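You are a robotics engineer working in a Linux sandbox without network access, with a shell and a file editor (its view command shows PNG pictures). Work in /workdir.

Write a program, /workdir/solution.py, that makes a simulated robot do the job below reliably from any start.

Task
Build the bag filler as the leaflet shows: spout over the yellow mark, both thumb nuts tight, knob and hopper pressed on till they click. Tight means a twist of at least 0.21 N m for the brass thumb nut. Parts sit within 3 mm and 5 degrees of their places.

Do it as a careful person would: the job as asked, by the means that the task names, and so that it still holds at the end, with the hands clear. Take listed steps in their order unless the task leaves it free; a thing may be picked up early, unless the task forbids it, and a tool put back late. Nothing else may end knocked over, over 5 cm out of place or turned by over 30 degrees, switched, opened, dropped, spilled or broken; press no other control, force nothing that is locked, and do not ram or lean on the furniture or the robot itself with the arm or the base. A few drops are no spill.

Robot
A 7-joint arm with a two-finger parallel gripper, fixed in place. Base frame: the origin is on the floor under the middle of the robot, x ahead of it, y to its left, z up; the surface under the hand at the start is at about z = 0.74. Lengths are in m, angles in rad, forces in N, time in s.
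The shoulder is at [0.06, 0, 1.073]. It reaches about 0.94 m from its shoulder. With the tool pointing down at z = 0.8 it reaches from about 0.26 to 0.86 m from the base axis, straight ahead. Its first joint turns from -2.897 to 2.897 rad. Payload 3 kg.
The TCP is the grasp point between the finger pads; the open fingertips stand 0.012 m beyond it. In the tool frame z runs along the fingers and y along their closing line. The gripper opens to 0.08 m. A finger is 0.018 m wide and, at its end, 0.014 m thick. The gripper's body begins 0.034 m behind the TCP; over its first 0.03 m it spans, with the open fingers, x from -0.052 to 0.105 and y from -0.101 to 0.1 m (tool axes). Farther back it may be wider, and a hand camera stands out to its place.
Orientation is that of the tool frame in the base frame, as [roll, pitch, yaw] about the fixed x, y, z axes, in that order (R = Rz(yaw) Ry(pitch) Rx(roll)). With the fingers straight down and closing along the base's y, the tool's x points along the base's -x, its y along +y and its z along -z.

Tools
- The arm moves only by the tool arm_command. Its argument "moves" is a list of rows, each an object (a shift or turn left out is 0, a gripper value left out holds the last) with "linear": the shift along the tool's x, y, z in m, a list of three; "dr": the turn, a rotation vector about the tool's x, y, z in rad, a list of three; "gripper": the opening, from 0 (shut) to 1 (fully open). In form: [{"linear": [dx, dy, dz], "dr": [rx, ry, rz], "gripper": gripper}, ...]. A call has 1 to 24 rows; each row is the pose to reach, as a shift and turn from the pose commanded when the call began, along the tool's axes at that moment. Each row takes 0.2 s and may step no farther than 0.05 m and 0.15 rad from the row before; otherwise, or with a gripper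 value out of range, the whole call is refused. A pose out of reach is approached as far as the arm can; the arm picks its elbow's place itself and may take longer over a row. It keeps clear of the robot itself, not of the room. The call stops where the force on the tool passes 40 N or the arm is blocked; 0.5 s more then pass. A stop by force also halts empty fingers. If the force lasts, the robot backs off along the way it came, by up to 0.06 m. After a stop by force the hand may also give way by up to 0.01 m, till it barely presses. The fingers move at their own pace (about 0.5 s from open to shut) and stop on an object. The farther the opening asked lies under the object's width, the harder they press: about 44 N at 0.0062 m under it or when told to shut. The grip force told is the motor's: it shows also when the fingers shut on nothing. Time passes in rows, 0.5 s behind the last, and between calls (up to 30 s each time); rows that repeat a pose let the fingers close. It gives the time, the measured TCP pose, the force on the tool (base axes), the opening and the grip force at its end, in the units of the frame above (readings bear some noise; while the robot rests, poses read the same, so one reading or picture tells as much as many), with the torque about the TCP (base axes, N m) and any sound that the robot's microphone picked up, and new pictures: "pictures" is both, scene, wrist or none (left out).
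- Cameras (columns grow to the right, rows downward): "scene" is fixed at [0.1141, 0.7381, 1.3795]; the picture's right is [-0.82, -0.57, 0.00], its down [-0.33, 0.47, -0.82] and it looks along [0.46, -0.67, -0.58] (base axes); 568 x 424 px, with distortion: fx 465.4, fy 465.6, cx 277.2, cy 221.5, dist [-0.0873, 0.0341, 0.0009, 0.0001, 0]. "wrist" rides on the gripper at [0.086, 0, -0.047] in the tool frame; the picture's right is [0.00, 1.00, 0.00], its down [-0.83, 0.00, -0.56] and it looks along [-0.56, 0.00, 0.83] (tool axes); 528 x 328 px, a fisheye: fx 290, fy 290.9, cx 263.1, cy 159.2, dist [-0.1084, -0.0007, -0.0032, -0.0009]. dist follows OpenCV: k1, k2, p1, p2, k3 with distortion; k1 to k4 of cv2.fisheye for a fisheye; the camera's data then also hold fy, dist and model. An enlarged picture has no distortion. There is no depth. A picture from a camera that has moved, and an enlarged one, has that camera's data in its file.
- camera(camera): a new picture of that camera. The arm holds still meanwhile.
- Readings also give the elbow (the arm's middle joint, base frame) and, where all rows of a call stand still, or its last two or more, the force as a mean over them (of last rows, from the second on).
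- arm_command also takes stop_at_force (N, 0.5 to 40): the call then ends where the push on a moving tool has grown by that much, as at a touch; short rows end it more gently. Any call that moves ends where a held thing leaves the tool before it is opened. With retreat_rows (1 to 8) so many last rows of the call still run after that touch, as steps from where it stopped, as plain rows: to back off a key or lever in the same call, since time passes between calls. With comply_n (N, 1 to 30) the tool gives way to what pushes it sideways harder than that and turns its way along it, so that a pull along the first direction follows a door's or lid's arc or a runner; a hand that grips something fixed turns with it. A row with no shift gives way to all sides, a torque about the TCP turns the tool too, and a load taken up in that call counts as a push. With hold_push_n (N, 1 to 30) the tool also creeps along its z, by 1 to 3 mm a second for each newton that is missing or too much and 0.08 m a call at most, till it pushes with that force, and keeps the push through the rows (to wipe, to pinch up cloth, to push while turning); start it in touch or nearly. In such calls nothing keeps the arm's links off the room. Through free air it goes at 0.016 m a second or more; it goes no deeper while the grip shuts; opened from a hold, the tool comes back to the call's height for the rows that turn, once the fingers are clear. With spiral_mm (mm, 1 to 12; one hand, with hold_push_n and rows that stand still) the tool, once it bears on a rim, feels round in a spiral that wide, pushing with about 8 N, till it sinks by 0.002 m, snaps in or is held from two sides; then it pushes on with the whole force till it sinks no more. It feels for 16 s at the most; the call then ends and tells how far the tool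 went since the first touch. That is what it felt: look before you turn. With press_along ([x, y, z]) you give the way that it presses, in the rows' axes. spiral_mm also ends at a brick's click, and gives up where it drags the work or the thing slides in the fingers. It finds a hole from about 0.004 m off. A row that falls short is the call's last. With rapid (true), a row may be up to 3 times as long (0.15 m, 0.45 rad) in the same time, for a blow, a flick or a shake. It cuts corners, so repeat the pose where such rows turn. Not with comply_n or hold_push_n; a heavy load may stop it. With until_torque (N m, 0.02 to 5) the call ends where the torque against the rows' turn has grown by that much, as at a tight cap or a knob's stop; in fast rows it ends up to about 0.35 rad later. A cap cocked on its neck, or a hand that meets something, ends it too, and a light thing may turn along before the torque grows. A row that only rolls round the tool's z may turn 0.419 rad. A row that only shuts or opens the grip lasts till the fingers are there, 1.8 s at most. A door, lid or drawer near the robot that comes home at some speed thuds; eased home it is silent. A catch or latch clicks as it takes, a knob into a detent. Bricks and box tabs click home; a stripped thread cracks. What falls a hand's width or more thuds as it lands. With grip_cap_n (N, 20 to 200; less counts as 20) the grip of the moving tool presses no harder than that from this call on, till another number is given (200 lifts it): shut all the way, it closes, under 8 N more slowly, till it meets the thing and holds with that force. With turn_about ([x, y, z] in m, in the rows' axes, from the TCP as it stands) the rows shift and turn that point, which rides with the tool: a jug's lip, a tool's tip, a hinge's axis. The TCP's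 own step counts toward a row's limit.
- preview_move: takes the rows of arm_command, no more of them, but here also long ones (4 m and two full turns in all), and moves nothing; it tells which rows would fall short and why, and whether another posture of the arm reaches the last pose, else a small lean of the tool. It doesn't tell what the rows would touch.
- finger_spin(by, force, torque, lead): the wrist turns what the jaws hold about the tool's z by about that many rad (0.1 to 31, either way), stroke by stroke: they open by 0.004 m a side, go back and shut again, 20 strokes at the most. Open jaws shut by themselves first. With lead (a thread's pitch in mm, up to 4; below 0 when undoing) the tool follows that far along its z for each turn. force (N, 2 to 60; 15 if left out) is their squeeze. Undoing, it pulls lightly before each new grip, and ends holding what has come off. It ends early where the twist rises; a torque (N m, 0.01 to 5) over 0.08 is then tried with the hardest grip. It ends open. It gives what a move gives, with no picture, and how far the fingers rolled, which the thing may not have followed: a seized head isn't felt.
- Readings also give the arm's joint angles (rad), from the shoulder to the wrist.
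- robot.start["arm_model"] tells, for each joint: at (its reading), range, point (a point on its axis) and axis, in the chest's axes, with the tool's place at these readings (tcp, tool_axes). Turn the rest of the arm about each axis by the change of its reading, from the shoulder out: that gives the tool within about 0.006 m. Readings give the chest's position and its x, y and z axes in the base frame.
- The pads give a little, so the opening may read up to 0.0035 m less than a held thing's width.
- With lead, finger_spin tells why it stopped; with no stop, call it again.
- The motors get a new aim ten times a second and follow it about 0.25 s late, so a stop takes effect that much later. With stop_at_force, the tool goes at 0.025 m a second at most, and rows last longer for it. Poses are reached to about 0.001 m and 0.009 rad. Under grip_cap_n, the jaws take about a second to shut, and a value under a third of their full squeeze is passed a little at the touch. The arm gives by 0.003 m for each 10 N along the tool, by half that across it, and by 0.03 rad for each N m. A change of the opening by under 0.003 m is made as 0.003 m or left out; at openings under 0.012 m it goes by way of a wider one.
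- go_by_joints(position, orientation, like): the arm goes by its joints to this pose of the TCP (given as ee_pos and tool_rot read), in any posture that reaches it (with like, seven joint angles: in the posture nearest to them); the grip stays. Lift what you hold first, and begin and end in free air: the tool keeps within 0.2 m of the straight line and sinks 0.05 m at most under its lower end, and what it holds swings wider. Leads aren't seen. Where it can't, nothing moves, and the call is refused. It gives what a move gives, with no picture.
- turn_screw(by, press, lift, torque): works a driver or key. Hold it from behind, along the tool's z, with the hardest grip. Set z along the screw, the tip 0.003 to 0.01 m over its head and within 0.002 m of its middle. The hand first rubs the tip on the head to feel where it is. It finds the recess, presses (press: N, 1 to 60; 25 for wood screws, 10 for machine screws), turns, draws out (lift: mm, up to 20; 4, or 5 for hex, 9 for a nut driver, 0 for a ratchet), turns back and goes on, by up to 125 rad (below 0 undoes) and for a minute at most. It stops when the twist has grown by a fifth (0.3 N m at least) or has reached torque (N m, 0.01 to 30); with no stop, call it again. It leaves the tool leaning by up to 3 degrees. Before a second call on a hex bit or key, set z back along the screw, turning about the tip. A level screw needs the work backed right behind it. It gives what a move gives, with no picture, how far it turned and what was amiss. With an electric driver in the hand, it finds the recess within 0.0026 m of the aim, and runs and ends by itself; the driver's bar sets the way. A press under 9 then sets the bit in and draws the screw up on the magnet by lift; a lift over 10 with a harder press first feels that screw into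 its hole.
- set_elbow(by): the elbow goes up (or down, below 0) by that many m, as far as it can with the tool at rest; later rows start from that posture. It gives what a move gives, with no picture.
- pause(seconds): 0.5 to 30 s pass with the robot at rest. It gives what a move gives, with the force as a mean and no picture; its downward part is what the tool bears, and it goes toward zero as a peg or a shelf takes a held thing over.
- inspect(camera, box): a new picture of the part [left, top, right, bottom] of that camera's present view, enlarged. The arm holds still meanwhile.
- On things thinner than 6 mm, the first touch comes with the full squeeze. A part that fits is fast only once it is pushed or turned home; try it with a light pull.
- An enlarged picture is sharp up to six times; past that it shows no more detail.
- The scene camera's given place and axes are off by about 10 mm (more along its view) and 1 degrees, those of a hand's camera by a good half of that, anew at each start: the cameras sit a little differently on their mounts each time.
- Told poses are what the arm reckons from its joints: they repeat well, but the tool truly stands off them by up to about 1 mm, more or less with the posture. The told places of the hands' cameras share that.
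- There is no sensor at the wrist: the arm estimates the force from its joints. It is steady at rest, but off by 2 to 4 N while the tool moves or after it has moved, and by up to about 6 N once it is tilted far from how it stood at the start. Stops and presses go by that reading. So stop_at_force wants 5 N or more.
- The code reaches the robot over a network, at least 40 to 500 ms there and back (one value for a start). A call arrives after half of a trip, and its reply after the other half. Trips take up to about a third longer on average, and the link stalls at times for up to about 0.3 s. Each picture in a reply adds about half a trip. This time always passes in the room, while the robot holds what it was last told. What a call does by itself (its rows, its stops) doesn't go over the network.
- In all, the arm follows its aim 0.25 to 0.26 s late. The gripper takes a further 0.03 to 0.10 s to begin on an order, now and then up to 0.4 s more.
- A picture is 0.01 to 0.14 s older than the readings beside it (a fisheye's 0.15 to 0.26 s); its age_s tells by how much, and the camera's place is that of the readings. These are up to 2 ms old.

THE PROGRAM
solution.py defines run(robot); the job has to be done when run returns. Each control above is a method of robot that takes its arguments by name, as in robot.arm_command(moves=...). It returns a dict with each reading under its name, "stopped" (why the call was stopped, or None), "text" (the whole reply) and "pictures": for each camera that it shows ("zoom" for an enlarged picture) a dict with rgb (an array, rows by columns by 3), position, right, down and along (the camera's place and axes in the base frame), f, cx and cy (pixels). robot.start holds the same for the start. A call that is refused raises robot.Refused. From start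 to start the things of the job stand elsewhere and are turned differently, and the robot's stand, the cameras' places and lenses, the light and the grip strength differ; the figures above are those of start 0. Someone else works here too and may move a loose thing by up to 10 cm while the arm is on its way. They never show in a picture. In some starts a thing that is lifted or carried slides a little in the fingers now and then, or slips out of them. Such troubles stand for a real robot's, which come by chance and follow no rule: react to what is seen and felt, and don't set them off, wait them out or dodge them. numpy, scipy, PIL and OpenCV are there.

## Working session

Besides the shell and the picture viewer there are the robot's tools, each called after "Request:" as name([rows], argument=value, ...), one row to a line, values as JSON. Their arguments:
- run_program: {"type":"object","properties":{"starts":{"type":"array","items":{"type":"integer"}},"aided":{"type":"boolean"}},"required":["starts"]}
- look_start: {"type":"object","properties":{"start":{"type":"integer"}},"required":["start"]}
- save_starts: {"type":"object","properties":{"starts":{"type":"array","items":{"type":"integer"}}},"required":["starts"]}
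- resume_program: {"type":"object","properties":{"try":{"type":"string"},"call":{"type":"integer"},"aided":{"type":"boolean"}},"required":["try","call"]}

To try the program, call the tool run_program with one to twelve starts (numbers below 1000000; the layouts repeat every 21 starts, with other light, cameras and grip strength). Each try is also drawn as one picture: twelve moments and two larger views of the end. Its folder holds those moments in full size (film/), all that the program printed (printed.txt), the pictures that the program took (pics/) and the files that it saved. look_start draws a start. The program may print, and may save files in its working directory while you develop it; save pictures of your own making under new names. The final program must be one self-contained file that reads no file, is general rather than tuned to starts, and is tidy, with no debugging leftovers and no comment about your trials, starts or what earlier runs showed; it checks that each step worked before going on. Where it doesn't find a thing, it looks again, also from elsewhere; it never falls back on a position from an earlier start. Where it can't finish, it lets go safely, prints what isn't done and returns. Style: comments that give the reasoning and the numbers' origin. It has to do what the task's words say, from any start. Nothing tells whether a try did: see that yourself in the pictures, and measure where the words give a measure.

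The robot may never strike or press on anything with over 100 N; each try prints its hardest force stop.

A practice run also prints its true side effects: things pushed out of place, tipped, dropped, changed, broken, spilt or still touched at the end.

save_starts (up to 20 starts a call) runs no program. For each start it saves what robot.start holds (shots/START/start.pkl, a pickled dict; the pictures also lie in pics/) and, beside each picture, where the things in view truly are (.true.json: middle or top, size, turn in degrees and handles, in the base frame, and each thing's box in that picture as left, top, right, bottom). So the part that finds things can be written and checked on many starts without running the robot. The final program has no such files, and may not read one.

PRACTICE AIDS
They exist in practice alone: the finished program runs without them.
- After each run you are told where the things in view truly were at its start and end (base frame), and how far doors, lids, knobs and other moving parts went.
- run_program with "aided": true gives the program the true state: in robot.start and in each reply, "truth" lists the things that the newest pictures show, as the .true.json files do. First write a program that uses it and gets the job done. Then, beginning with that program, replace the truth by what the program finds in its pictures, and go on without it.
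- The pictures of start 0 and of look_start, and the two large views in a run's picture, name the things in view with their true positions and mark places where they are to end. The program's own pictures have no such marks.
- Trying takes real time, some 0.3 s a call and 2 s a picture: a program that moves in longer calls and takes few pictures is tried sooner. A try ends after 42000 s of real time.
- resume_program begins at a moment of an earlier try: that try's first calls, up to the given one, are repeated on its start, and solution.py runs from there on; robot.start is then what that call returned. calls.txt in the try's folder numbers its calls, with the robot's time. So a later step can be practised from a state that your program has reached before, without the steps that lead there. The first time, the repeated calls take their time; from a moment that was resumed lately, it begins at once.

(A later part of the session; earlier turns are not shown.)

```bash
cd /workdir; ls; wc -l src/*.py
```

```text
ana.py
build.py
dev
mont.py
pics
runs
shots
solution.py
src
start0
   118 src/00_head.py
   199 src/10_shapes.py
   244 src/20_vision.py
   325 src/30_survey.py
   213 src/40_arm.py
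   228 src/50_plan.py
   278 src/60_job.py
   529 src/70_mount.py
  2134 total
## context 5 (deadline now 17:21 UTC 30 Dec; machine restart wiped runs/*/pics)
dev build logs to runs/*/log.txt; dev/ed.py rep(); dev/t_fall.py = mock with fallen parts; rough_pick added
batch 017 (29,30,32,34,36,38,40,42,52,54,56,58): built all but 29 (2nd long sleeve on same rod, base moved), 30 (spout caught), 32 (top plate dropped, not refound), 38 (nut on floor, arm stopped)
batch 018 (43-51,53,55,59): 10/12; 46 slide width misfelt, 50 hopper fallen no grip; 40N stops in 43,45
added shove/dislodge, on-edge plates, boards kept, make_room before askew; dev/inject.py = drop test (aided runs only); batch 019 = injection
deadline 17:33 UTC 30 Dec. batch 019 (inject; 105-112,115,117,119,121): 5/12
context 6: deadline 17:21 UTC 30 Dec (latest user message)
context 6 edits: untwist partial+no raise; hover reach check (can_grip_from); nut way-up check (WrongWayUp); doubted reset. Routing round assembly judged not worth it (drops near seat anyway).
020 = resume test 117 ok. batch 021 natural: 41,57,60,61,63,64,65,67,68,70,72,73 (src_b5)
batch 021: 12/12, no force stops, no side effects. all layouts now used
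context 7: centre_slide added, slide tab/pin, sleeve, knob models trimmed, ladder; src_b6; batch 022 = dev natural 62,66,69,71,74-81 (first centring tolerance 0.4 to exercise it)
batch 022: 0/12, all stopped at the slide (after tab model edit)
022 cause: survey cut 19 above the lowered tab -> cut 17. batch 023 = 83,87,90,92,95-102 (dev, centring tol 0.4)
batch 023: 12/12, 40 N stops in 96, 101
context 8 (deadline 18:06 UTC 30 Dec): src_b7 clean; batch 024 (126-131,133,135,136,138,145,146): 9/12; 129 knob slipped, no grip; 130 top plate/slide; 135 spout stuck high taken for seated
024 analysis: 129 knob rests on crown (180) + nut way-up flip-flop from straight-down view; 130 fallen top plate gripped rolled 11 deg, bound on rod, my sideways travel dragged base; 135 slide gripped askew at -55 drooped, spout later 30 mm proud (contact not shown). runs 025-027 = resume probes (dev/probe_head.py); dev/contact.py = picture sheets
```

```bash
cd /workdir; cat src/00_head.py src/10_shapes.py
```

```text
"""Builds the bag filler in the order of its leaflet.

The hand camera is first calibrated on the frame of the yellow mark. A survey from above gives
the rough places of the parts and a height map of all that the hand has to keep clear of. Each
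part is then measured from near by, picked, measured again in the fingers, set on with a force
guard, and looked at in its place before the next one is fetched. The nuts are turned till the
twist is felt; knob and hopper are pressed till the click is heard.

Whatever fails a check raises Trouble. The hand is then freed, the table is surveyed anew, and
the step is taken up again; a part that has fallen over is stood up first.

Frames: poses are 4x4 matrices. A part's origin is the middle of its underside, z up. The base's
x runs through its rods, with the mark on the -x side; the leaflet looks at it from -y.
Lengths are in m unless a name or comment says mm.
"""
import contextlib
import copy
import itertools
from collections import namedtuple

import cv2
import numpy as np
from scipy import ndimage
from scipy.optimize import least_squares
from scipy.spatial import cKDTree
from scipy.spatial.transform import Rotation

MM = 0.001
TABLE = 0.74


# ---------------------------------------------------------------------------------------------
# Poses
# ---------------------------------------------------------------------------------------------

def pose(position=(0, 0, 0), rotation=np.eye(3)):
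    matrix = np.eye(4)
    matrix[:3, :3] = rotation
    matrix[:3, 3] = position
    return matrix


def shift(x=0.0, y=0.0, z=0.0):
    return pose((x, y, z))


def turn(x=0.0, y=0.0, z=0.0):
    """A turn by this rotation vector."""
    return pose(rotation=Rotation.from_rotvec([x, y, z]).as_matrix())


def nudge(six):
    """Shift and rotation vector as a pose; also takes a stack of them."""
    six = np.asarray(six, float)
    matrix = np.zeros(six.shape[:-1] + (4, 4))
    matrix[..., :3, :3] = Rotation.from_rotvec(six[..., 3:]).as_matrix()
    matrix[..., :3, 3] = six[..., :3]
    matrix[..., 3, 3] = 1
    return matrix


def as_six(matrix):
    return np.r_[matrix[:3, 3], Rotation.from_matrix(matrix[:3, :3]).as_rotvec()]


inv = np.linalg.inv


def carry(matrix, points):
    """Points of a frame, told in the frame that its pose is given in."""
    return np.asarray(points) @ matrix[:3, :3].T + matrix[:3, 3]


def lifted(matrix, height):
    return shift(z=height) @ matrix


def level(x, y, z, yaw=0.0):
    return shift(x, y, z) @ turn(z=yaw)


def backed_off(tool, height):
    """The tool drawn back along its own axis till it has risen by this much."""
    return tool @ shift(z=height / tool[2, 2])


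def yaw_of(matrix):
    """Heading of the frame's x, read off its y so that a pitch does not matter."""
    return np.arctan2(-matrix[0, 1], matrix[1, 1])


def pitch_of(tool):
    return np.arctan2(tool[2, 0], -tool[2, 2])


def wrap(angle):
    return (angle + np.pi) % (2 * np.pi) - np.pi


def unit(vectors):
    return vectors / (np.linalg.norm(vectors, axis=-1, keepdims=True) + 1e-12)


def apart(a, b):
    """Level distance between two poses."""
    return np.linalg.norm(a[:2, 3] - b[:2, 3])


def hand_pose(position, yaw, pitch=0.0):
    """Fingers down, the camera behind them as seen along yaw; pitch > 0 lifts the camera."""
    return level(*position, yaw) @ turn(y=pitch) @ turn(y=np.pi)


def line(start, end, step=0.045):
    """Poses on the straight way, at most a step and 0.14 rad apart (rows may be 0.05 m, 0.15 rad)."""
    six = as_six(inv(start) @ end)
    count = int(max(np.linalg.norm(six[:3]) / step, np.linalg.norm(six[3:]) / 0.14)) + 1
    return list(start @ nudge(six * np.arange(1, count + 1)[:, None] / count))

# ---------------------------------------------------------------------------------------------
# Shapes. All sizes are in mm, measured on enlarged pictures of the parts.
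# Each piece tells its edges (points and directions) as seen from an eye, its inside and its surface.
# ---------------------------------------------------------------------------------------------

def circle(radius, z, centre):
    angles = np.linspace(0, 2 * np.pi, int(np.clip(radius / MM * 3, 32, 90)), endpoint=False)
    c, s = np.cos(angles), np.sin(angles)
    return np.c_[radius * c, radius * s, z + 0 * c] + centre, np.c_[-s, c, 0 * c]


def segment(a, b):
    count = int(np.clip(np.linalg.norm(b - a) / (3 * MM), 2, 40))
    share = (np.arange(count)[:, None] + 0.5) / count
    return a + share * (b - a), np.tile(unit(b - a), (count, 1))


class Turned:
    """A body of revolution: its outline as (radius, height), and the circles that show as edges."""

    def __init__(self, outline, circles, at=(0, 0), rounded=False):
        self.outline = np.array(outline, float).reshape(-1, 2) * MM
        self.centre = np.array([*at, 0.0]) * MM
        self.rounded = rounded
        self.circles = [circle(r * MM, z * MM, self.centre) for r, z in circles]

    def edges(self, eye):
        found = list(self.circles)
        eye = eye - self.centre
        towards = np.arctan2(eye[1], eye[0])
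        last = None
        for a, b in zip(self.outline[:-1], self.outline[1:]):
            # The silhouette lies where the surface normal is square to the line of sight.
            outward, upward = unit(np.array([b[1] - a[1], a[0] - b[0]]))
            cosine = (outward * a[0] + upward * (a[1] - eye[2])) / (outward * np.hypot(*eye[:2]) + 1e-9)
            if abs(cosine) < 1 and b[1] - a[1] > MM:
                for angle in towards + np.array([-1, 1]) * np.arccos(cosine):
                    ends = [np.array([r * np.cos(angle), r * np.sin(angle), z]) + self.centre for r, z in (a, b)]
                    found.append(segment(*ends))
            if self.rounded and last is not None:
                # Between two bands it runs along their common circle.
                points, directions = circle(*a, self.centre)
                facing = directions[:, 1] * np.cos(towards) - directions[:, 0] * np.sin(towards)
                between = (facing - last) * (facing - cosine) < 0
                found.append((points[between], directions[between]))
            last = cosine
        return found

    def holds(self, points, margin):
        points = points - self.centre
        radii, heights = self.outline.T
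        z = points[..., 2]
        return ((np.hypot(points[..., 0], points[..., 1]) < np.interp(z, heights, radii) + margin)
                & (z > heights[0] - margin) & (z < heights[-1] + margin))

    def cloud(self):
        if not len(self.outline):
            return np.zeros((0, 3))
        radii, heights = self.outline.T
        rings = [(np.interp(z, heights, radii), z) for z in np.r_[heights, np.arange(heights[0], heights[-1], 0.012)]]
        rings += [(r, heights[-1]) for r in np.arange(0, radii[-1], 0.008)]
        return np.vstack([circle(r, z, self.centre)[0][::2] for r, z in rings])


class Block:
    """A box, or with no height a printed rectangle. Only its level edges are sharp enough to use."""

    def __init__(self, x, y, z, underside=True, bore=(0, 0)):
        self.low, self.high = np.array([x, y, z], float).T * MM
        self.bore_x, self.bore_radius = np.array(bore) * MM
        self.lines = []
        for height in {self.high[2], self.low[2] if underside else self.high[2]}:
            corners = np.array([[x[i] * MM, y[j] * MM, height] for i, j in ((0, 0), (1, 0), (1, 1), (0, 1))])
            self.lines += [segment(corners[k - 1], corners[k]) for k in range(4)]

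    def edges(self, eye):
        return self.lines

    def holds(self, points, margin):
        return (np.all((points > self.low - margin) & (points < self.high + margin), axis=-1)
                & (np.hypot(points[..., 0] - self.bore_x, points[..., 1]) >= self.bore_radius))

    def cloud(self):
        axes = [np.linspace(a, b, int((b - a) / 0.008) + 2) for a, b in zip(self.low, self.high)]
        return np.stack(np.meshgrid(*axes), -1).reshape(-1, 3)


def hole(radius, z, x=0):
    return Turned([], [(radius, z)], (x, 0))


class Shape:
    def __init__(self, *pieces):
        self.pieces = pieces
        self.clouds = {piece: cloud for piece in pieces if len(cloud := piece.cloud())}
        self.solids = [(piece, cloud.min(0), cloud.max(0)) for piece, cloud in self.clouds.items()]
        self.cloud = np.vstack(list(self.clouds.values()))   # for the clearance checks
        self.low, self.high = self.cloud.min(0), self.cloud.max(0)
        self.height = self.high[2]
        self.middle = (self.low + self.high) / 2
        self.corners = np.array(list(itertools.product(*zip(self.low, self.high))))

    def grown(self, margin):
        return self.corners + np.sign(self.corners - self.middle) * margin

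    def holds(self, points, margin=0.0):
        return np.any([piece.holds(points, margin) for piece, _, _ in self.solids], axis=0)

    def hides(self, points, eye):
        """Which points lie behind the shape; the margin lets grazing lines of sight pass."""
        hidden = np.zeros(len(points), bool)
        rays = unit(eye - points) + 1e-12
        for piece, low, high in self.solids:
            bounds = (np.array([low, high])[:, None] - points) / rays
            enter = np.maximum(bounds.min(0).max(1), 0.7 * MM)
            leave = np.minimum(bounds.max(0).min(1), np.linalg.norm(eye - points, axis=1))
            near = (enter < leave) & ~hidden
            steps = enter[near, None] + (leave - enter)[near, None] * np.linspace(0, 1, 24) ** 1.5
            hidden[near] = piece.holds(points[near, None] + rays[near, None] * steps[..., None], -0.25 * MM).any(1)
        return hidden

    def edges(self, eye):
        points, directions = map(np.vstack, zip(*(e for piece in self.pieces for e in piece.edges(eye))))
        seen = ~self.hides(points, eye)
        return points[seen], directions[seen]


ROD_X = 100 * MM
MARK_X = -40 * MM          # the mark and the spout's hole
PIN = np.array([25.9, -43.7]) * MM   # for the knob, on the slide's tab
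BASE_TOP = 14 * MM
ROD_TOP = 174 * MM
MARK_ON_BASE = shift(MARK_X, 0, BASE_TOP)
THREAD_PITCH = 1.25 * MM   # M8


def mark_lines(x, z):
    """The two sides of the mark's black line, and the mark's own edge."""
    return [Block((x - a, x + a), (-b, b), (z, z)) for a, b in ((30.5, 20.5), (31.6, 21.6), (35, 25))]


def rod(x):
    return Turned([(4, 14), (4, 171.5), (3, 174)], [(3, 174)], (x, 0))


def sleeve(height):
    return Shape(Turned([(9.93, 0), (9.93, height - 0.4), (9.65, height)],
                        [(9.93, 0), (4.45, 0), (9.65, height), (4.45, height)]))


SHAPES = {
    "leaflet": Shape(Block((-210, 210), (0, 297), (0, 0))),
    "mark": Shape(*mark_lines(0, 0)),
    "base": Shape(Block((-125, 125), (-50, 50), (2, 14)), rod(-100), rod(100), *mark_lines(-40, 14)),
    "long sleeve": sleeve(95),
    "short sleeve": sleeve(27),
    "bed": Shape(Block((-118, 118), (-28, 28), (0, 10), bore=(-40, 19.5)),
                 Block((-84, 84), (23, 28), (9, 16), False), Block((-84, 84), (-28, -23), (9, 16), False),
                 hole(4.75, 10, -100), hole(4.75, 10, 100), hole(21.2, 10, -40)),
    "spout": Shape(Turned([(15, 0), (17, 35.5), (20.5, 39.5)], [(15, 0), (20.4, 39.5), (16.4, 39.5)])),
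    "slide": Shape(Block((-69, 69), (-22, 22), (0, 26)), Block((12.4, 39.4), (-55.4, -21), (8, 18), False),
                   hole(16, 26, -20),
                   Turned([(3.9, 18), (3.9, 30.6), (2.8, 31.7)], [(3.9, 30.6), (2.8, 31.7)], PIN / MM)),
    "top plate": Shape(Block((-118, 118), (-26, 26), (0, 10), bore=(0, 19)),
                       hole(4.75, 10, -100), hole(4.75, 10, 100), hole(19, 8.3)),
    "nut": Shape(Turned([(9, 0), (9, 4.9), (14.6, 5), (14.6, 16)],
                        [(5.25, 0), (4.25, 1), (8.9, 0.3), (14.6, 5), (14.5, 16), (4.3, 16)])),
    "knob": Shape(Turned([(9.1, 0), (9.1, 7.5), (12.3, 15), (13.4, 21), (12.6, 26.7), (7.75, 30.8), (0, 31.7)],
                         [(9.1, 0)], rounded=True)),
    "hopper": Shape(Turned([(18.7, 0), (18.7, 7.9), (24, 8), (24, 23), (45.5, 50), (45, 78)],
                           [(18.7, 0), (24, 8), (45, 78), (42, 78)])),
    "lid": Shape(Turned([(41, 0), (41, 5.9), (47, 6), (47, 9.9), (8, 10), (8, 19.9), (12, 20), (12, 32)],
                        [(46.6, 6), (46.6, 10), (11.6, 20), (11.3, 31.7)])),
}


class Thing:
    """One part and where it is."""

    def __init__(self, kind, place):
        self.kind, self.shape, self.pose = kind, SHAPES[kind], place

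    def points(self):
        return carry(self.pose, self.shape.cloud)

    def middle(self):
        return carry(self.pose, self.shape.middle)

    def foot(self):
        return self.points()[:, 2].min()

    def lean(self):
        """Degrees off upright; a sleeve is the same at both ends."""
        cosine = abs(self.pose[2, 2]) if "sleeve" in self.kind else self.pose[2, 2]
        return np.degrees(np.arccos(np.clip(cosine, -1, 1)))

    def hides(self, points, view):
        return self.shape.hides(carry(inv(self.pose), points), (inv(self.pose) @ view.pose)[:3, 3])
```

```bash
cd /workdir; cat src/20_vision.py
```

```text
# ---------------------------------------------------------------------------------------------
# Pictures, and fitting a shape to their edges
# ---------------------------------------------------------------------------------------------

class View:
    """A picture with its lens and the pose of its camera (x right, y down, z along)."""

    DIRECTIONS = 12   # edge directions told apart by the coarse search

    def __init__(self, picture):
        self.rgb = np.asarray(picture["rgb"], np.uint8)
        self.size = np.array(self.rgb.shape[1::-1])
        self.focal = np.array([picture["f"], picture.get("fy", picture["f"])])
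        self.centre = np.array([picture["cx"], picture["cy"]])
        self.fisheye = picture.get("model") == "fisheye"   # enlarged pictures have no distortion
        self.dist = np.asarray(picture.get("dist", ()), float)
        axes = np.column_stack([picture["right"], picture["down"], picture["along"]])
        self.told = pose(picture["position"], Rotation.from_matrix(axes).as_matrix())
        self.pose = self.told
        self.usable = np.ones(self.rgb.shape[:2], np.uint8)   # 0 where the hand is in the way
        self._slopes = self._planes = None

    def pixels(self, local):
        """Where points given in the camera's frame show."""
        flat = local[..., :2] / np.maximum(local[..., 2:], 1e-4)
        if self.fisheye:
            radius = np.linalg.norm(flat, axis=-1, keepdims=True) + 1e-9
            angle = np.arctan(radius)
            flat = flat / radius * angle * np.polyval([*self.dist[::-1], 1], np.minimum(angle, 1.3) ** 2)
        return flat * self.focal + self.centre

    def project(self, points):
        return self.pixels(carry(inv(self.pose), points))

    def shows(self, pixels, border=3):
        inside = np.all((pixels >= border) & (pixels <= self.size - 1 - border), axis=-1)
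        column, row = np.moveaxis(np.clip(pixels, 0, self.size - 1).astype(int), -1, 0)
        return inside & (self.usable[row, column] > 0)

    def hull(self, local):
        """The outline, in pixels, of points given in the camera's frame."""
        return cv2.convexHull(np.clip(self.pixels(local), -4000, 4000).astype(np.int32))

    def cropped(self, points):
        """The part of the view round these points."""
        pixels = self.project(points)
        low = np.clip(pixels.min(0) - 12, 0, self.size - 24).astype(int)
        high = np.clip(pixels.max(0) + 12, low + 24, self.size).astype(int)
        part = copy.copy(self)
        part.rgb, part.usable = (image[low[1]:high[1], low[0]:high[0]] for image in (self.rgb, self.usable))
        part.size, part.centre = high - low, self.centre - low
        return part

    def slopes(self):
        """Gradients of lightness and of two colour differences, as shares of the local lightness.

        Colour counts extra: bare metal mirrors the wood's lightness, and shadows have no colour.
        """
        if self._slopes is None:
            red, green, blue = np.moveaxis(self.rgb.astype(np.float32), -1, 0)
            light = (red + green + blue) / 3
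            local = cv2.GaussianBlur(light, (0, 0), 8) + 20
            layers = [cv2.GaussianBlur(layer, (0, 0), blur)
                      for layer, blur in ((light, 1.0), (red - green, 1.4), (green - blue, 1.4))]
            self._slopes = [np.dstack([cv2.Sobel(layer, cv2.CV_32F, *axis) / (8 * local) for layer in layers])
                            for axis in ((1, 0), (0, 1))]
        return self._slopes

    def planes(self):
        """For each direction, how surely (0 to 1) an edge with that normal runs through each pixel."""
        if self._planes is None:
            gx, gy = self.slopes()
            total = (gx * gx + gy * gy).sum(-1) + 1e-12
            strength = np.sqrt(total)
            sure = strength / (strength + FAINT_EDGE) * (strength > FAINT_EDGE / 3) * self.usable
            self._planes = []
            for angle in np.arange(self.DIRECTIONS) * np.pi / self.DIRECTIONS:
                share = ((gx * np.cos(angle) + gy * np.sin(angle)) ** 2).sum(-1) / total
                self._planes.append((sure * share ** 4).astype(np.float32))
        return self._planes


FAINT_EDGE = 0.02   # change of lightness per pixel at a faint edge; wood grain stays under half of it
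SOME_SUPPORT = 0.55   # share of its edges that a thing has to show: true fits have over 0.7, chance ones 0.4
CLEARLY_MORE = 0.12   # support by which a less likely pose has to beat the expected one


def sample(image, pixels):
    pixels = np.asarray(pixels, np.float32)
    grid = pixels if pixels.ndim == 3 else pixels[None]
    values = cv2.remap(image, grid[..., 0], grid[..., 1], cv2.INTER_LINEAR, borderMode=cv2.BORDER_REPLICATE)
    return values if pixels.ndim == 3 else values[0]


def outline(view, shape, place, others=()):
    """The shape's edge points that the view sees, and the edges' normals in the picture."""
    points, directions = shape.edges((inv(place) @ view.pose)[:3, 3])
    pixels = view.project(carry(place, points))
    along = unit(view.project(carry(place, points + directions * 1e-4)) - pixels)
    seen = view.shows(pixels)
    for other in others:
        seen[seen] = ~other.hides(carry(place, points[seen]), view)
    return points[seen], np.c_[-along[:, 1], along[:, 0]][seen]


def search(views, shape, guess, spread, others, frame):
    """The pose within +-spread (shifts and turns in the frame's axes) that meets most edges.

    The range is halved again and again; cells are rated on edges widened by the cell's size in
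    pixels, so the right cell never rates low, and only the best few hundred are kept.
    """
    tracks = []
    for view in views:
        points, normals = outline(view, shape, guess, others)
        if len(points):
            every = len(points) // 120 + 1
            bins = np.rint(np.arctan2(normals[:, 1], normals[:, 0]) / np.pi * View.DIRECTIONS).astype(int)
            tracks.append((view, points[::every], bins[::every] % View.DIRECTIONS))
    if not tracks:
        return guess

    def pixels(view, points, cells):
        local = inv(view.pose) @ frame @ nudge(cells) @ inv(frame) @ guess
        return view.pixels(points @ local[:, :3, :3].transpose(0, 2, 1) + local[:, None, :3, 3])

    probes = np.vstack([np.zeros(6), np.eye(6) * 1e-4])
    gain = np.max([np.abs(p[1:] - p[0]).max(2).mean(1) / 1e-4 for p in (pixels(v, q, probes) for v, q, _ in tracks)], 0)

    def rate(cells, slack):
        total = np.zeros(len(cells))
        for view, points, bins in tracks:
            kernel = np.ones((2 * int(slack) + 1,) * 2, np.uint8)
            planes = np.array([cv2.dilate(plane, kernel) for plane in view.planes()])
            at = np.clip(np.rint(pixels(view, points, cells)), 0, view.size - 1).astype(int)
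            total += planes[bins, at[..., 1], at[..., 0]].sum(1)
        return total

    cells, half = np.zeros((1, 6)), np.array(spread, float)
    while (half * gain).max() > 0.8:
        if len(cells) >= 3000:
            cells = cells[np.argsort(-rate(cells, np.linalg.norm(half * gain) + 0.5))[:400]]
        axis = np.argmax(half * gain)
        half[axis] /= 2
        step = np.eye(6)[axis] * half[axis]
        cells = np.vstack([cells - step, cells + step])
    return frame @ nudge(cells[np.argmax(rate(cells, 1))]) @ inv(frame) @ guess


def nearest_edges(view, pixels, normals, reach):
    """Offset along each normal to the strongest near edge, and how sure that edge is (0 to 1)."""
    offsets = np.arange(-reach - 0.5, reach + 0.51, 0.5)
    line = pixels[:, None] + offsets[:, None] * normals[:, None]
    along = np.c_[normals[:, 1], -normals[:, 0]][:, None]
    gx, gy = (sum(sample(g, line + side * along) for side in (-1.5, 0, 1.5)) / 3 for g in view.slopes())
    strength = np.linalg.norm(gx * normals[:, None, :1] + gy * normals[:, None, 1:], axis=-1)
    whole = np.sqrt((gx * gx + gy * gy).sum(-1))
    before, here, after = strength[:, :-2], strength[:, 1:-1], strength[:, 2:]
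    peaks = here * (here >= before) * (here > after) * (here > 0.85 * whole[:, 1:-1])
    best = np.argmax(peaks * np.exp(-(offsets[1:-1] / reach) ** 2), axis=1)
    rows = np.arange(len(best))
    a, b, c = before[rows, best], here[rows, best], after[rows, best]
    fine = np.clip((a - c) / (2 * np.minimum(a - 2 * b + c, -1e-9)), -0.5, 0.5)
    return offsets[1:-1][best] + 0.5 * fine, np.clip(peaks[rows, best] / FAINT_EDGE * 2 - 0.6, 0, 1)


def refine(views, shape, start, guess, sigma, others, frame):
    """Least-squares fit to the nearest edges, held to the guess within sigma.

    Returns the pose and its support: the share of the shape's visible edges that were found.
    """
    sigma = np.maximum(np.array(sigma, float), 1e-7)
    local = inv(frame) @ guess
    state = as_six(inv(frame) @ start @ inv(local))
    support = 0.0
    for reach in (5, 4, 3, 2.5, 2):
        probes = frame @ nudge(state + np.vstack([np.zeros(6), np.eye(6) * 1e-5])) @ local
        place = probes[0]
        slopes, errors, sure = [], [], []
        for view in views:
            points, normals = outline(view, shape, place, others)
            if len(points):
                pixels = np.array([view.project(carry(probe, points)) for probe in probes])
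                offset, found = nearest_edges(view, pixels[0], normals, reach)
                slopes.append(((pixels[1:] - pixels[0]) * normals).sum(-1).T / 1e-5)
                errors.append(offset)
                sure.append(found)
        if sum(map(len, errors)) < 12:
            return place, 0.0
        slopes, errors, sure = np.vstack(slopes), np.concatenate(errors), np.concatenate(sure)
        step = np.zeros(6)
        for _ in range(4):
            # Neighbouring edge points err alike, so each counts as if it were 2 pixels uncertain.
            weight = sure / (1 + ((errors - slopes @ step) / (0.4 * reach)) ** 2) / 2 ** 2
            step = np.linalg.solve(slopes.T * weight @ slopes + np.diag(sigma ** -2.0),
                                   slopes.T * weight @ errors - state / sigma ** 2)
        state = state + step
        support = float(np.mean(sure * (np.abs(errors - slopes @ step) < 1.6)))
    return frame @ nudge(state) @ local, support


def fit(views, shape, guess, spread, sigma=None, others=(), frame=None):
    frame = guess if frame is None else frame
    margin = np.linalg.norm(spread[:3]) + np.linalg.norm(spread[3:]) * np.linalg.norm(shape.high - shape.low)
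    views = [view.cropped(carry(guess, shape.grown(margin))) for view in views]
    start = search(views, shape, guess, spread, others, frame)
    return refine(views, shape, start, guess, spread if sigma is None else sigma, others, frame)


def spans(x=0.0, y=0.0, z=0.0, roll=0.0, pitch=0.0, yaw=0.0):
    """Ranges for a fit, from mm and degrees."""
    return np.r_[np.array([x, y, z]) * MM, np.radians([roll, pitch, yaw])]


def calibrate(views, base):
    """The true camera pose relative to the told one, and the base's pose, from views of the mark.

    The mark is first fitted in each view alone. Its corners then tie the views together.
    """
    mark = SHAPES["mark"]
    corners = mark.corners[::2]
    sightings = []
    for view in views:
        found, support = fit([view], mark, base @ MARK_ON_BASE, spans(25, 25, 16, yaw=5), spans(25, 25, 16, 3, 3, 5))
        if support > 0.6:
            sightings.append((view, view.project(carry(found, corners))))
    if len(sightings) < 0.7 * len(views):
        return None

    def solution(x):
        return nudge(x[:6]), base @ level(x[6], x[7], 0, x[8])

    def errors(x):
        mount, place = solution(x)
        # Told poses scatter by about 0.2 mm, so errors are taken in that unit at the mark.
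        misses = []
        for view, seen in sightings:
            local = carry(inv(view.told @ mount) @ place @ MARK_ON_BASE, corners)
            misses.append((view.pixels(local) - seen) * local[:, 2:] / view.focal / (0.2 * MM))
        return np.r_[np.ravel(misses), x[:3] / (5 * MM), x[3:6] / 0.015]

    result = least_squares(errors, np.zeros(9), loss="soft_l1", f_scale=2, x_scale=0.01)
    return solution(result.x) if np.median(np.abs(result.fun)) < 4 else None
```

```bash
cd /workdir; cat src/30_survey.py
```

```text
# ---------------------------------------------------------------------------------------------
# The survey: finding things in a set of pictures from above
# ---------------------------------------------------------------------------------------------

# Colours as logarithms of red/green, blue/green and green, less those of the table's wood, which
# takes out the light's tint and strength; then how far each may stray.
GREY, GREEN = ((-0.1, 0.2, 0.15), (0.1, 0.09, 0.35)), ((-0.8, -0.13, -0.1), (0.25, 0.2, 0.5))
YELLOW = ((0.1, -0.85, 0), (0.15, 0.3, 0.6))

# A part's colour; the height (mm) of its most telling level cut and the bore in that cut; and how
# far (degrees) its axis leans in each way that it comes to rest, as follows from its outline
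# (a plate can also come to stand on a long edge).
# Parts are sought in this order, the large ones first.
Look = namedtuple("Look", "colour spread cut bore leans", defaults=[0, 0, (0,)])
LOOKS = {
    "table": Look((0, 0, 0), (0.08, 0.1, 0.4)),
    "leaflet": Look((-0.09, 0.19, 0.2), (0.08, 0.09, 0.45)),
    "mark": Look(*YELLOW),
    "bed": Look((-0.09, 0.19, 0.5), (0.1, 0.1, 0.25), 9.5, 0, (0, 90)),
    "top plate": Look((-0.15, 0.28, -0.45), (0.1, 0.11, 0.25), 9.5, 0, (0, 90)),
    "slide": Look(*GREEN, 17, 0, (0, 90)),   # the cut has to take in its tab
    "hopper": Look((-0.07, 0.16, 0.1), (0.1, 0.08, 0.3), 77.5, 0, (0, 63, 180)),
    "lid": Look(*GREEN, 9.5),
    "spout": Look(*GREY, 39.4, 16, (0, 82, 180)),
    "nut": Look(*YELLOW, 15.5, 4, (0, 90, 180)),
    "knob": Look((0.95, 0.1, -0.8), (0.3, 0.25, 0.5), 21, 0, (0, 78)),
    "long sleeve": Look(*GREY, 94.5, 4.5, (0, 90)),
    "short sleeve": Look((-0.1, 0.2, -1.0), (0.2, 0.22, 0.35), 26.5, 0, (0, 90)),
}
PLATES = ("bed", "top plate", "slide")
LEDGES = {"base": BASE_TOP, "bed": 10 * MM, "slide": 26 * MM, "top plate": 10 * MM}   # where parts can land
PEG_BOARD = 8 * MM
FARTHEST = 0.92   # from the shoulder's axis; nothing beyond it could be picked up


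def log_colour(rgb):
    red, green, blue = np.moveaxis(np.log(rgb + np.float32(4)), -1, 0)
    return np.stack([red - green, blue - green, green], -1)


def wood_colour(views):
    """The median of all wood-like pixels: yellowish, unlike floor, walls and parts."""
    colours = np.vstack([log_colour(view.rgb[::6, ::6]).reshape(-1, 3) for view in views])
    return np.median(colours[(np.abs(colours[:, 0] - 0.09) < 0.13) & (np.abs(colours[:, 1] + 0.3) < 0.17)], axis=0)


def doubled(gx, gy):
    """Gradients with their angles doubled, so that an edge counts the same from both sides."""
    return np.dstack([gx * gx - gy * gy, 2 * gx * gy])


def rest(kind, lean, ground):
    """The part's pose on a ground of this height, leaning by so many degrees, its middle over the origin."""
    shape = SHAPES[kind]
    place = turn(*np.radians([-lean, 0, 0] if kind in PLATES else [0, lean, 0])) @ shift(*-shape.middle)
    return lifted(place, ground - carry(place, shape.cloud)[:, 2].min())


class Survey:
    """Lays the views over each other on level planes: only what lies in a plane coincides there."""

    CELL = 2 * MM

    def __init__(self, views):
        self.views = views
        self.wood = wood_colour(views)
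        reach = np.vstack([self.footprint(view, TABLE) for view in views]).clip([-0.2, -1.05], 1.1)
        self.origin = reach.min(0)
        self.size = (np.ptp(reach, axis=0) / self.CELL).astype(int)
        self.places = self.origin + np.dstack(np.meshgrid(*map(np.arange, self.size))) * self.CELL
        # Bare table has nothing but wood within 30 mm; parts are sought within the outline of it.
        wood = cv2.blur(self.evidence("table", TABLE)[0], (5, 5)) > 0.4
        self.bare = self.places[ndimage.distance_transform_edt(np.pad(wood, 1))[1:-1, 1:-1] * self.CELL > 30 * MM][::5]
        in_reach = np.linalg.norm(self.places - SHOULDER[:2], axis=-1) < FARTHEST
        self.on_table = self.within(self.bare, 70 * MM) & in_reach

    def within(self, points, margin):
        """The cells within the outline of these points and a margin round it."""
        hull = cv2.convexHull(np.int32((points[:, :2] - self.origin) / self.CELL))
        outside = cv2.fillConvexPoly(np.ones(self.size[::-1], np.uint8), hull, 0)
        return ndimage.distance_transform_edt(outside) * self.CELL <= margin

    @staticmethod
    def footprint(view, z):
        """The view's corners on a plane, cut off where the sight gets too flat to be of use."""
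        corners = (np.array([[0, 0], [1, 0], [1, 1], [0, 1]]) * view.size - view.centre) / view.focal
        rays = np.c_[corners, np.ones(4)] @ view.pose[:3, :3].T
        return view.pose[:2, 3] + rays[:, :2] * (view.pose[2, 3] - z) / np.maximum(-rays[:, 2:], 0.55)

    def layers(self, images, z, known=()):
        """For each view: a window of the grid, its image laid on the plane there, and where it sees.

        Known things that reach up to the plane hide it, or could be taken for what is sought.
        """
        pieces = [carry(thing.pose, cloud) for thing in known for cloud in thing.shape.clouds.values()]
        pieces = [piece for piece in pieces if piece[:, 2].max() > z - 3 * MM]
        for view, image in zip(self.views, images):
            cells = (self.footprint(view, z) - self.origin) / self.CELL
            low, high = (np.clip(c, 0, self.size).astype(int) for c in (cells.min(0), cells.max(0)))
            if np.any(high <= low):
                continue
            usable = view.usable.copy()
            for piece in pieces:
                if view.shows(view.project(piece)).any():
                    cv2.fillConvexPoly(usable, view.hull(carry(inv(view.pose), piece)), 0)
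            corner = self.origin + low * self.CELL
            plane = np.array([[self.CELL, 0, corner[0]], [0, self.CELL, corner[1]], [0, 0, z], [0, 0, 1]])
            lens = np.array([[view.focal[0], 0, view.centre[0]], [0, view.focal[1], view.centre[1]], [0, 0, 1]])
            laid, seen = (cv2.warpPerspective(source, lens @ (inv(view.pose) @ plane)[:3], tuple(high - low),
                                              flags=cv2.WARP_INVERSE_MAP | mode, borderMode=border)
                          for source, mode, border in ((image, cv2.INTER_LINEAR, cv2.BORDER_REPLICATE),
                                                       (usable, cv2.INTER_NEAREST, cv2.BORDER_CONSTANT)))
            yield np.s_[low[1]:high[1], low[0]:high[0]], laid, seen.astype(np.float32)

    def evidence(self, kind, z, known=()):
        """On a plane: the mean likeness (0 to 1) to a thing's colour, and the mean direction of edges."""
        look = LOOKS[kind]
        images = (cv2.GaussianBlur(log_colour(view.rgb), (0, 0), 1) for view in self.views)
        total = np.zeros((*self.size[::-1], 4), np.float32)
        for window, laid, seen in self.layers(images, z, known):
            off = (laid - np.float32(self.wood + look.colour)) / np.float32(look.spread)
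            edges = sum(doubled(*(cv2.Sobel(laid[..., k], cv2.CV_32F, *axis) / 8 for axis in ((1, 0), (0, 1))))
                        for k in (1, 2))
            edges /= np.hypot(edges[..., :1], edges[..., 1:]) + 0.03 ** 2
            total[window] += np.dstack([np.exp(-0.5 * (off ** 2).sum(-1)), edges, np.ones_like(seen)]) * seen[..., None]
        return np.moveaxis(total[..., :3] / (total[..., 3:] + 0.2), -1, 0)

    def kernel_points(self, radius, z):
        steps = np.arange(-int(radius / self.CELL), int(radius / self.CELL) + 1) * self.CELL
        return np.stack(np.meshgrid(steps, steps, z), -1)[:, :, 0]

    def peaks(self, score_maps, count, spacing):
        """The best poses and their scores, from pairs of a pose and a map of its score in each cell."""
        best, which = np.full(self.size[::-1], -1, np.float32), np.zeros(self.size[::-1], int)
        poses = []
        for place, scores in score_maps:
            which[scores > best] = len(poses)
            best = np.maximum(best, scores)
            poses.append(place)
        for _ in range(count):
            row, column = np.unravel_index(np.argmax(best), best.shape)
            yield shift(*self.places[row, column]) @ poses[which[row, column]], float(best[row, column])
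            cv2.circle(best, (int(column), int(row)), int(spacing / self.CELL), -1, -1)

    def candidates(self, kind, rests, count, area, known=()):
        """The likeliest poses in the area of a part that rests in one of these ways, with their scores."""
        shape, look = SHAPES[kind], LOOKS[kind]

        def score_maps(resting):
            on_end = abs(resting[2, 2]) > 0.9
            is_round = kind not in (*PLATES, "mark")
            z = carry(resting, [0, 0, look.cut * MM] if on_end else shape.middle)[2]
            colour, *edges = self.evidence(kind, z, known)
            points = self.kernel_points(np.linalg.norm(shape.high - shape.low) / 2 + 16 * MM, z)
            for yaw in [0] if is_round and on_end else np.radians(np.arange(0, 360, 15 if is_round else 6)):
                place = turn(z=yaw) @ resting
                local = carry(inv(place), points)
                inside = shape.holds(local, 0.2 * MM)
                grown = ndimage.distance_transform_edt(~inside)
                around = (grown > 1.2) & (grown < 4)
                inside &= np.hypot(local[..., 0], local[..., 1]) >= look.bore * MM * on_end
                score = cv2.filter2D(colour, -1, inside / inside.sum() - 0.6 * around / around.sum())
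                if is_round:
                    rim = doubled(*np.gradient(ndimage.gaussian_filter(inside * 1.0, 0.7))[::-1])
                    rim /= np.hypot(rim[..., 0], rim[..., 1]).sum()
                    score = 0.6 * (score + sum(cv2.filter2D(edges[k], -1, rim[..., k]) for k in (0, 1)))
                yield place, np.where(area, score, -1)

        return self.peaks(itertools.chain(*map(score_maps, rests)), count, 0.8 * (shape.high - shape.low)[1])

    def best_views(self, point, count, others=()):
        """The views with a free sight of the point that look down on it most steeply."""
        views = [view for view in self.views if view.shows(view.project(point), 12)
                 and not any(other.hides(point[None], view)[0] for other in others)]
        return sorted(views, key=lambda view: unit(point - view.pose[:3, 3])[2])[:count]

    def leaflets(self):
        """Finds the leaflets, A3 boards that lean back by 30 degrees, by their feet: wood before, paper behind."""
        paper = self.evidence("leaflet", TABLE)[0] - self.evidence("table", TABLE)[0]

        def score_map(yaw):
            x, y, _ = np.moveaxis(carry(turn(z=-yaw), self.kernel_points(0.25, 0)), -1, 0)
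            behind = (abs(x) < 0.21) & (y > 0) & (y < 0.12)
            before = (abs(x) < 0.24) & (abs(y) < 0.03) & ~behind
            kernel = behind / behind.sum() - before / before.sum()
            score = cv2.filter2D(paper, -1, kernel, borderType=cv2.BORDER_CONSTANT)
            faces_robot = (self.places - SHOULDER[:2]) @ [-np.sin(yaw), np.cos(yaw)] > 0.4
            return level(0, 0, TABLE + 4 * MM, yaw), np.where(faces_robot, score, -1)

        boards = []
        for foot, _ in self.peaks(map(score_map, np.radians(np.arange(0, 360, 3))), 6, 0.24):
            views = self.best_views(carry(foot, [0, 0.015, 0.026]), 4)
            place, support = fit(views, SHAPES["leaflet"], foot @ turn(x=np.pi / 3),
                                 spans(25, 20, 0, 1, 0, 4), spans(25, 20, 2, 1, 0, 4), frame=foot)
            # The table's own edge looks much like such a foot, but lies 30 mm outside the bare part.
            if support > 0.85 and np.any(self.within(self.bare, 0) & self.within(place[None, :3, 3], 15 * MM)):
                boards.append(Thing("leaflet", place))
        return boards

    def surfaces(self):
        """Points on all that stands up and has edges or print: where the views agree best along a sight."""
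        images = []
        for view in self.views:
            light = log_colour(view.rgb)
            light = light[..., 2] - 0.5 * light[..., 1]
            images.append(cv2.GaussianBlur(light, (0, 0), 1.5) - cv2.GaussianBlur(light, (0, 0), 5))
        sights, best, depth = [], [], []
        for view in self.views:
            pixels = np.dstack(np.meshgrid(*(np.arange(2, n, 4) for n in view.size)))
            rays = np.dstack([(pixels - view.centre) / view.focal, np.ones(pixels.shape[:2])]) @ view.pose[:3, :3].T
            sights.append(rays / np.minimum(rays[..., 2:], -0.01))
            best.append(np.where(view.shows(pixels), 0.0, np.inf))
            depth.append(np.zeros(pixels.shape[:2]))
        for z in TABLE + np.arange(-4, 200, 4) * MM:
            sums, squares, count = np.zeros((3, *self.size[::-1]), np.float32)
            for window, laid, seen in self.layers(images, z):
                sums[window] += laid * seen
                squares[window] += laid * laid * seen
                count[window] += seen
            # The mean correlation of all pairs of views; the 0.006 is about the pictures' grain.
            shared = cv2.blur(sums * sums - squares, (5, 5))
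            whole = cv2.blur((count - 1) * (squares + count * 0.006 ** 2), (5, 5))
            agreement = shared / (whole + 1e-9) * (1 - 0.5 / np.maximum(count, 1))
            # Wood grain along the camera's way agrees at any height, so the table gets a head start.
            agreement += 0.25 * (abs(z - TABLE) < 5 * MM) * (agreement > 0.4)
            for view, sight, top, found in zip(self.views, sights, best, depth):
                cells = (view.pose[:2, 3] + sight[..., :2] * (z - view.pose[2, 3]) - self.origin) / self.CELL
                value = sample(agreement, cells)
                found[value > top] = z
                np.maximum(top, value, out=top)
        clouds = [(view.pose[:3, 3] + sight * (found - view.pose[2, 3])[..., None])[(top > 0.6) & (found > 0)]
                  for view, sight, top, found in zip(self.views, sights, best, depth)]
        points = np.vstack(clouds)
        witnesses = sum(np.isfinite(cKDTree(cloud).query(points, distance_upper_bound=4 * MM)[0])
                        for cloud in clouds if len(cloud))
        points = points[(witnesses >= 3) & (points[:, 2] > TABLE + 6 * MM)]
        return points[np.unique(np.rint(points / (5 * MM)), axis=0, return_index=True)[1]]

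    def clutter(self, known):
        """The points of surfaces that are on nothing known and are no lone strays."""
        points = self.surfaces()
        points = points[cKDTree(np.vstack([thing.points() for thing in known])).query(points)[0] > 15 * MM]
        return points[cKDTree(points).query(points, 6)[0][:, -1] < 10 * MM]


def grounded(part, others):
    """The pose, set on what the part must rest on: the views tell its height only to 2 mm."""
    foot = part.foot()
    plumb = np.c_[np.tile(part.middle()[:2], (40, 1)), foot + np.arange(-20, 20) * 0.25 * MM]
    filled = np.any([other.shape.holds(carry(inv(other.pose), plumb)) for other in others] + [plumb[:, 2] < 0], axis=0)
    grounds = list(plumb[1:][filled[:-1] & ~filled[1:], 2]) or [TABLE, TABLE + PEG_BOARD]
    change = min(np.array(grounds) - foot, key=abs)
    return lifted(part.pose, change if change > -6 * MM else 0)


def overlaps(thing, others):
    core = 0.7 * thing.points() + 0.3 * thing.middle()
    return any(other.shape.holds(carry(inv(other.pose), core)).mean() > 0.2 for other in others)


def find_base(survey, built):
    """The base by its yellow mark, which fits both ways round; None if it isn't seen.

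    Only one view is used, since views disagree by some 10 mm before the camera is calibrated.
    """
    fits = [(None, SOME_SUPPORT)]
    for mark, _ in survey.candidates("mark", [shift(z=TABLE + BASE_TOP)], 3, survey.on_table):
        for view, flip in itertools.product(survey.best_views(mark[:3, 3], 2), (0, np.pi)):
            guess = mark @ turn(z=flip) @ inv(MARK_ON_BASE)
            others = [Thing(thing.kind, guess @ inv(built[0].pose) @ thing.pose) for thing in built[1:]]
            fits.append(fit([view], SHAPES["base"], guess, spans(12, 12, yaw=8), spans(12, 12, 6, 1, 1, 8), others))
    place = max(fits, key=lambda pair: pair[1])[0]
    return place if place is None else level(*place[:2, 3], TABLE, yaw_of(place))


def fit_part(survey, part, known, tilt=0):
    """Fits a part at about its pose to the best views of it, and returns the support."""
    others = [thing for thing in known if apart(thing.pose, part.pose) < 0.25]
    top = np.r_[part.middle()[:2], part.points()[:, 2].max()]
    turns = 6 if part.kind in PLATES else 15 if abs(part.pose[2, 2]) < 0.9 else 0
    reach = 12 if part.kind == "hopper" and part.lean() > 45 else 6   # no level cut of it stands out
    part.pose, support = fit(survey.best_views(top, 4, others), part.shape, part.pose,
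                             spans(reach, reach, 7, tilt, tilt, turns), others=others, frame=shift(*part.middle()))
    part.pose = grounded(part, others)
    return support


def find_parts(survey, kind, count, known, built, penalty):
    """Up to so many parts of a kind, sought first as they are laid out, then as they may have fallen.

    Colour score and edge support add up to 1.3 or more for true parts, mostly less for others.
    """
    leans, low = LOOKS[kind].leans, (TABLE, TABLE + 10 * MM)   # the latter on a plate or the peg board
    stages = [([0], grounds, survey.on_table) for grounds in ((low[:1], low[1:]) if kind in PLATES else [low])]
    stages += [(leans[1:], low, survey.on_table)]
    stages += [(leans, [thing.pose[2, 3] + LEDGES[thing.kind]], survey.within(thing.points(), 10 * MM))
               for thing in built if thing.kind in LEDGES]
    found, parts = [], []
    for leans, grounds, area in stages:
        for lean in leans:
            rests = [rest(kind, lean, ground) for ground in grounds]
            for place, score in survey.candidates(kind, rests, count + (8 if lean else 4), area, known):
                # These show so little of which end is which that only the edges can tell.
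                for flip in (0, np.pi) if kind == "bed" or (45 < lean < 135 and "sleeve" not in kind) else (0,):
                    middle = shift(*carry(place, SHAPES[kind].middle))
                    part = Thing(kind, middle @ turn(z=flip) @ inv(middle) @ place)
                    support = fit_part(survey, part, known)
                    DBG.append((kind, grounds[0], lean, part, score, support))  # DEV
                    if support > 0.4 and score > 0.1:
                        found.append((score - penalty(part), support, part))
        parts, ranks = [], []
        for score, support, part in sorted(found, key=lambda entry: -entry[0] - entry[1])[:3 * count + 3]:
            if len(parts) < count and not overlaps(part, known + parts):
                # It may lie with one end on something.
                tilted = Thing(kind, part.pose)
                if support < 0.8 and (rival := fit_part(survey, tilted, known, 12)) > support + CLEARLY_MORE:
                    part, support = tilted, rival
                if support > SOME_SUPPORT and score + support > 0.8:
                    parts.append(part)
                    ranks.append(score + support)
        if len(parts) == count and min(ranks) > 1.3:
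            break
    RANKS.update(zip(parts, ranks))  # DEV
    return parts
```

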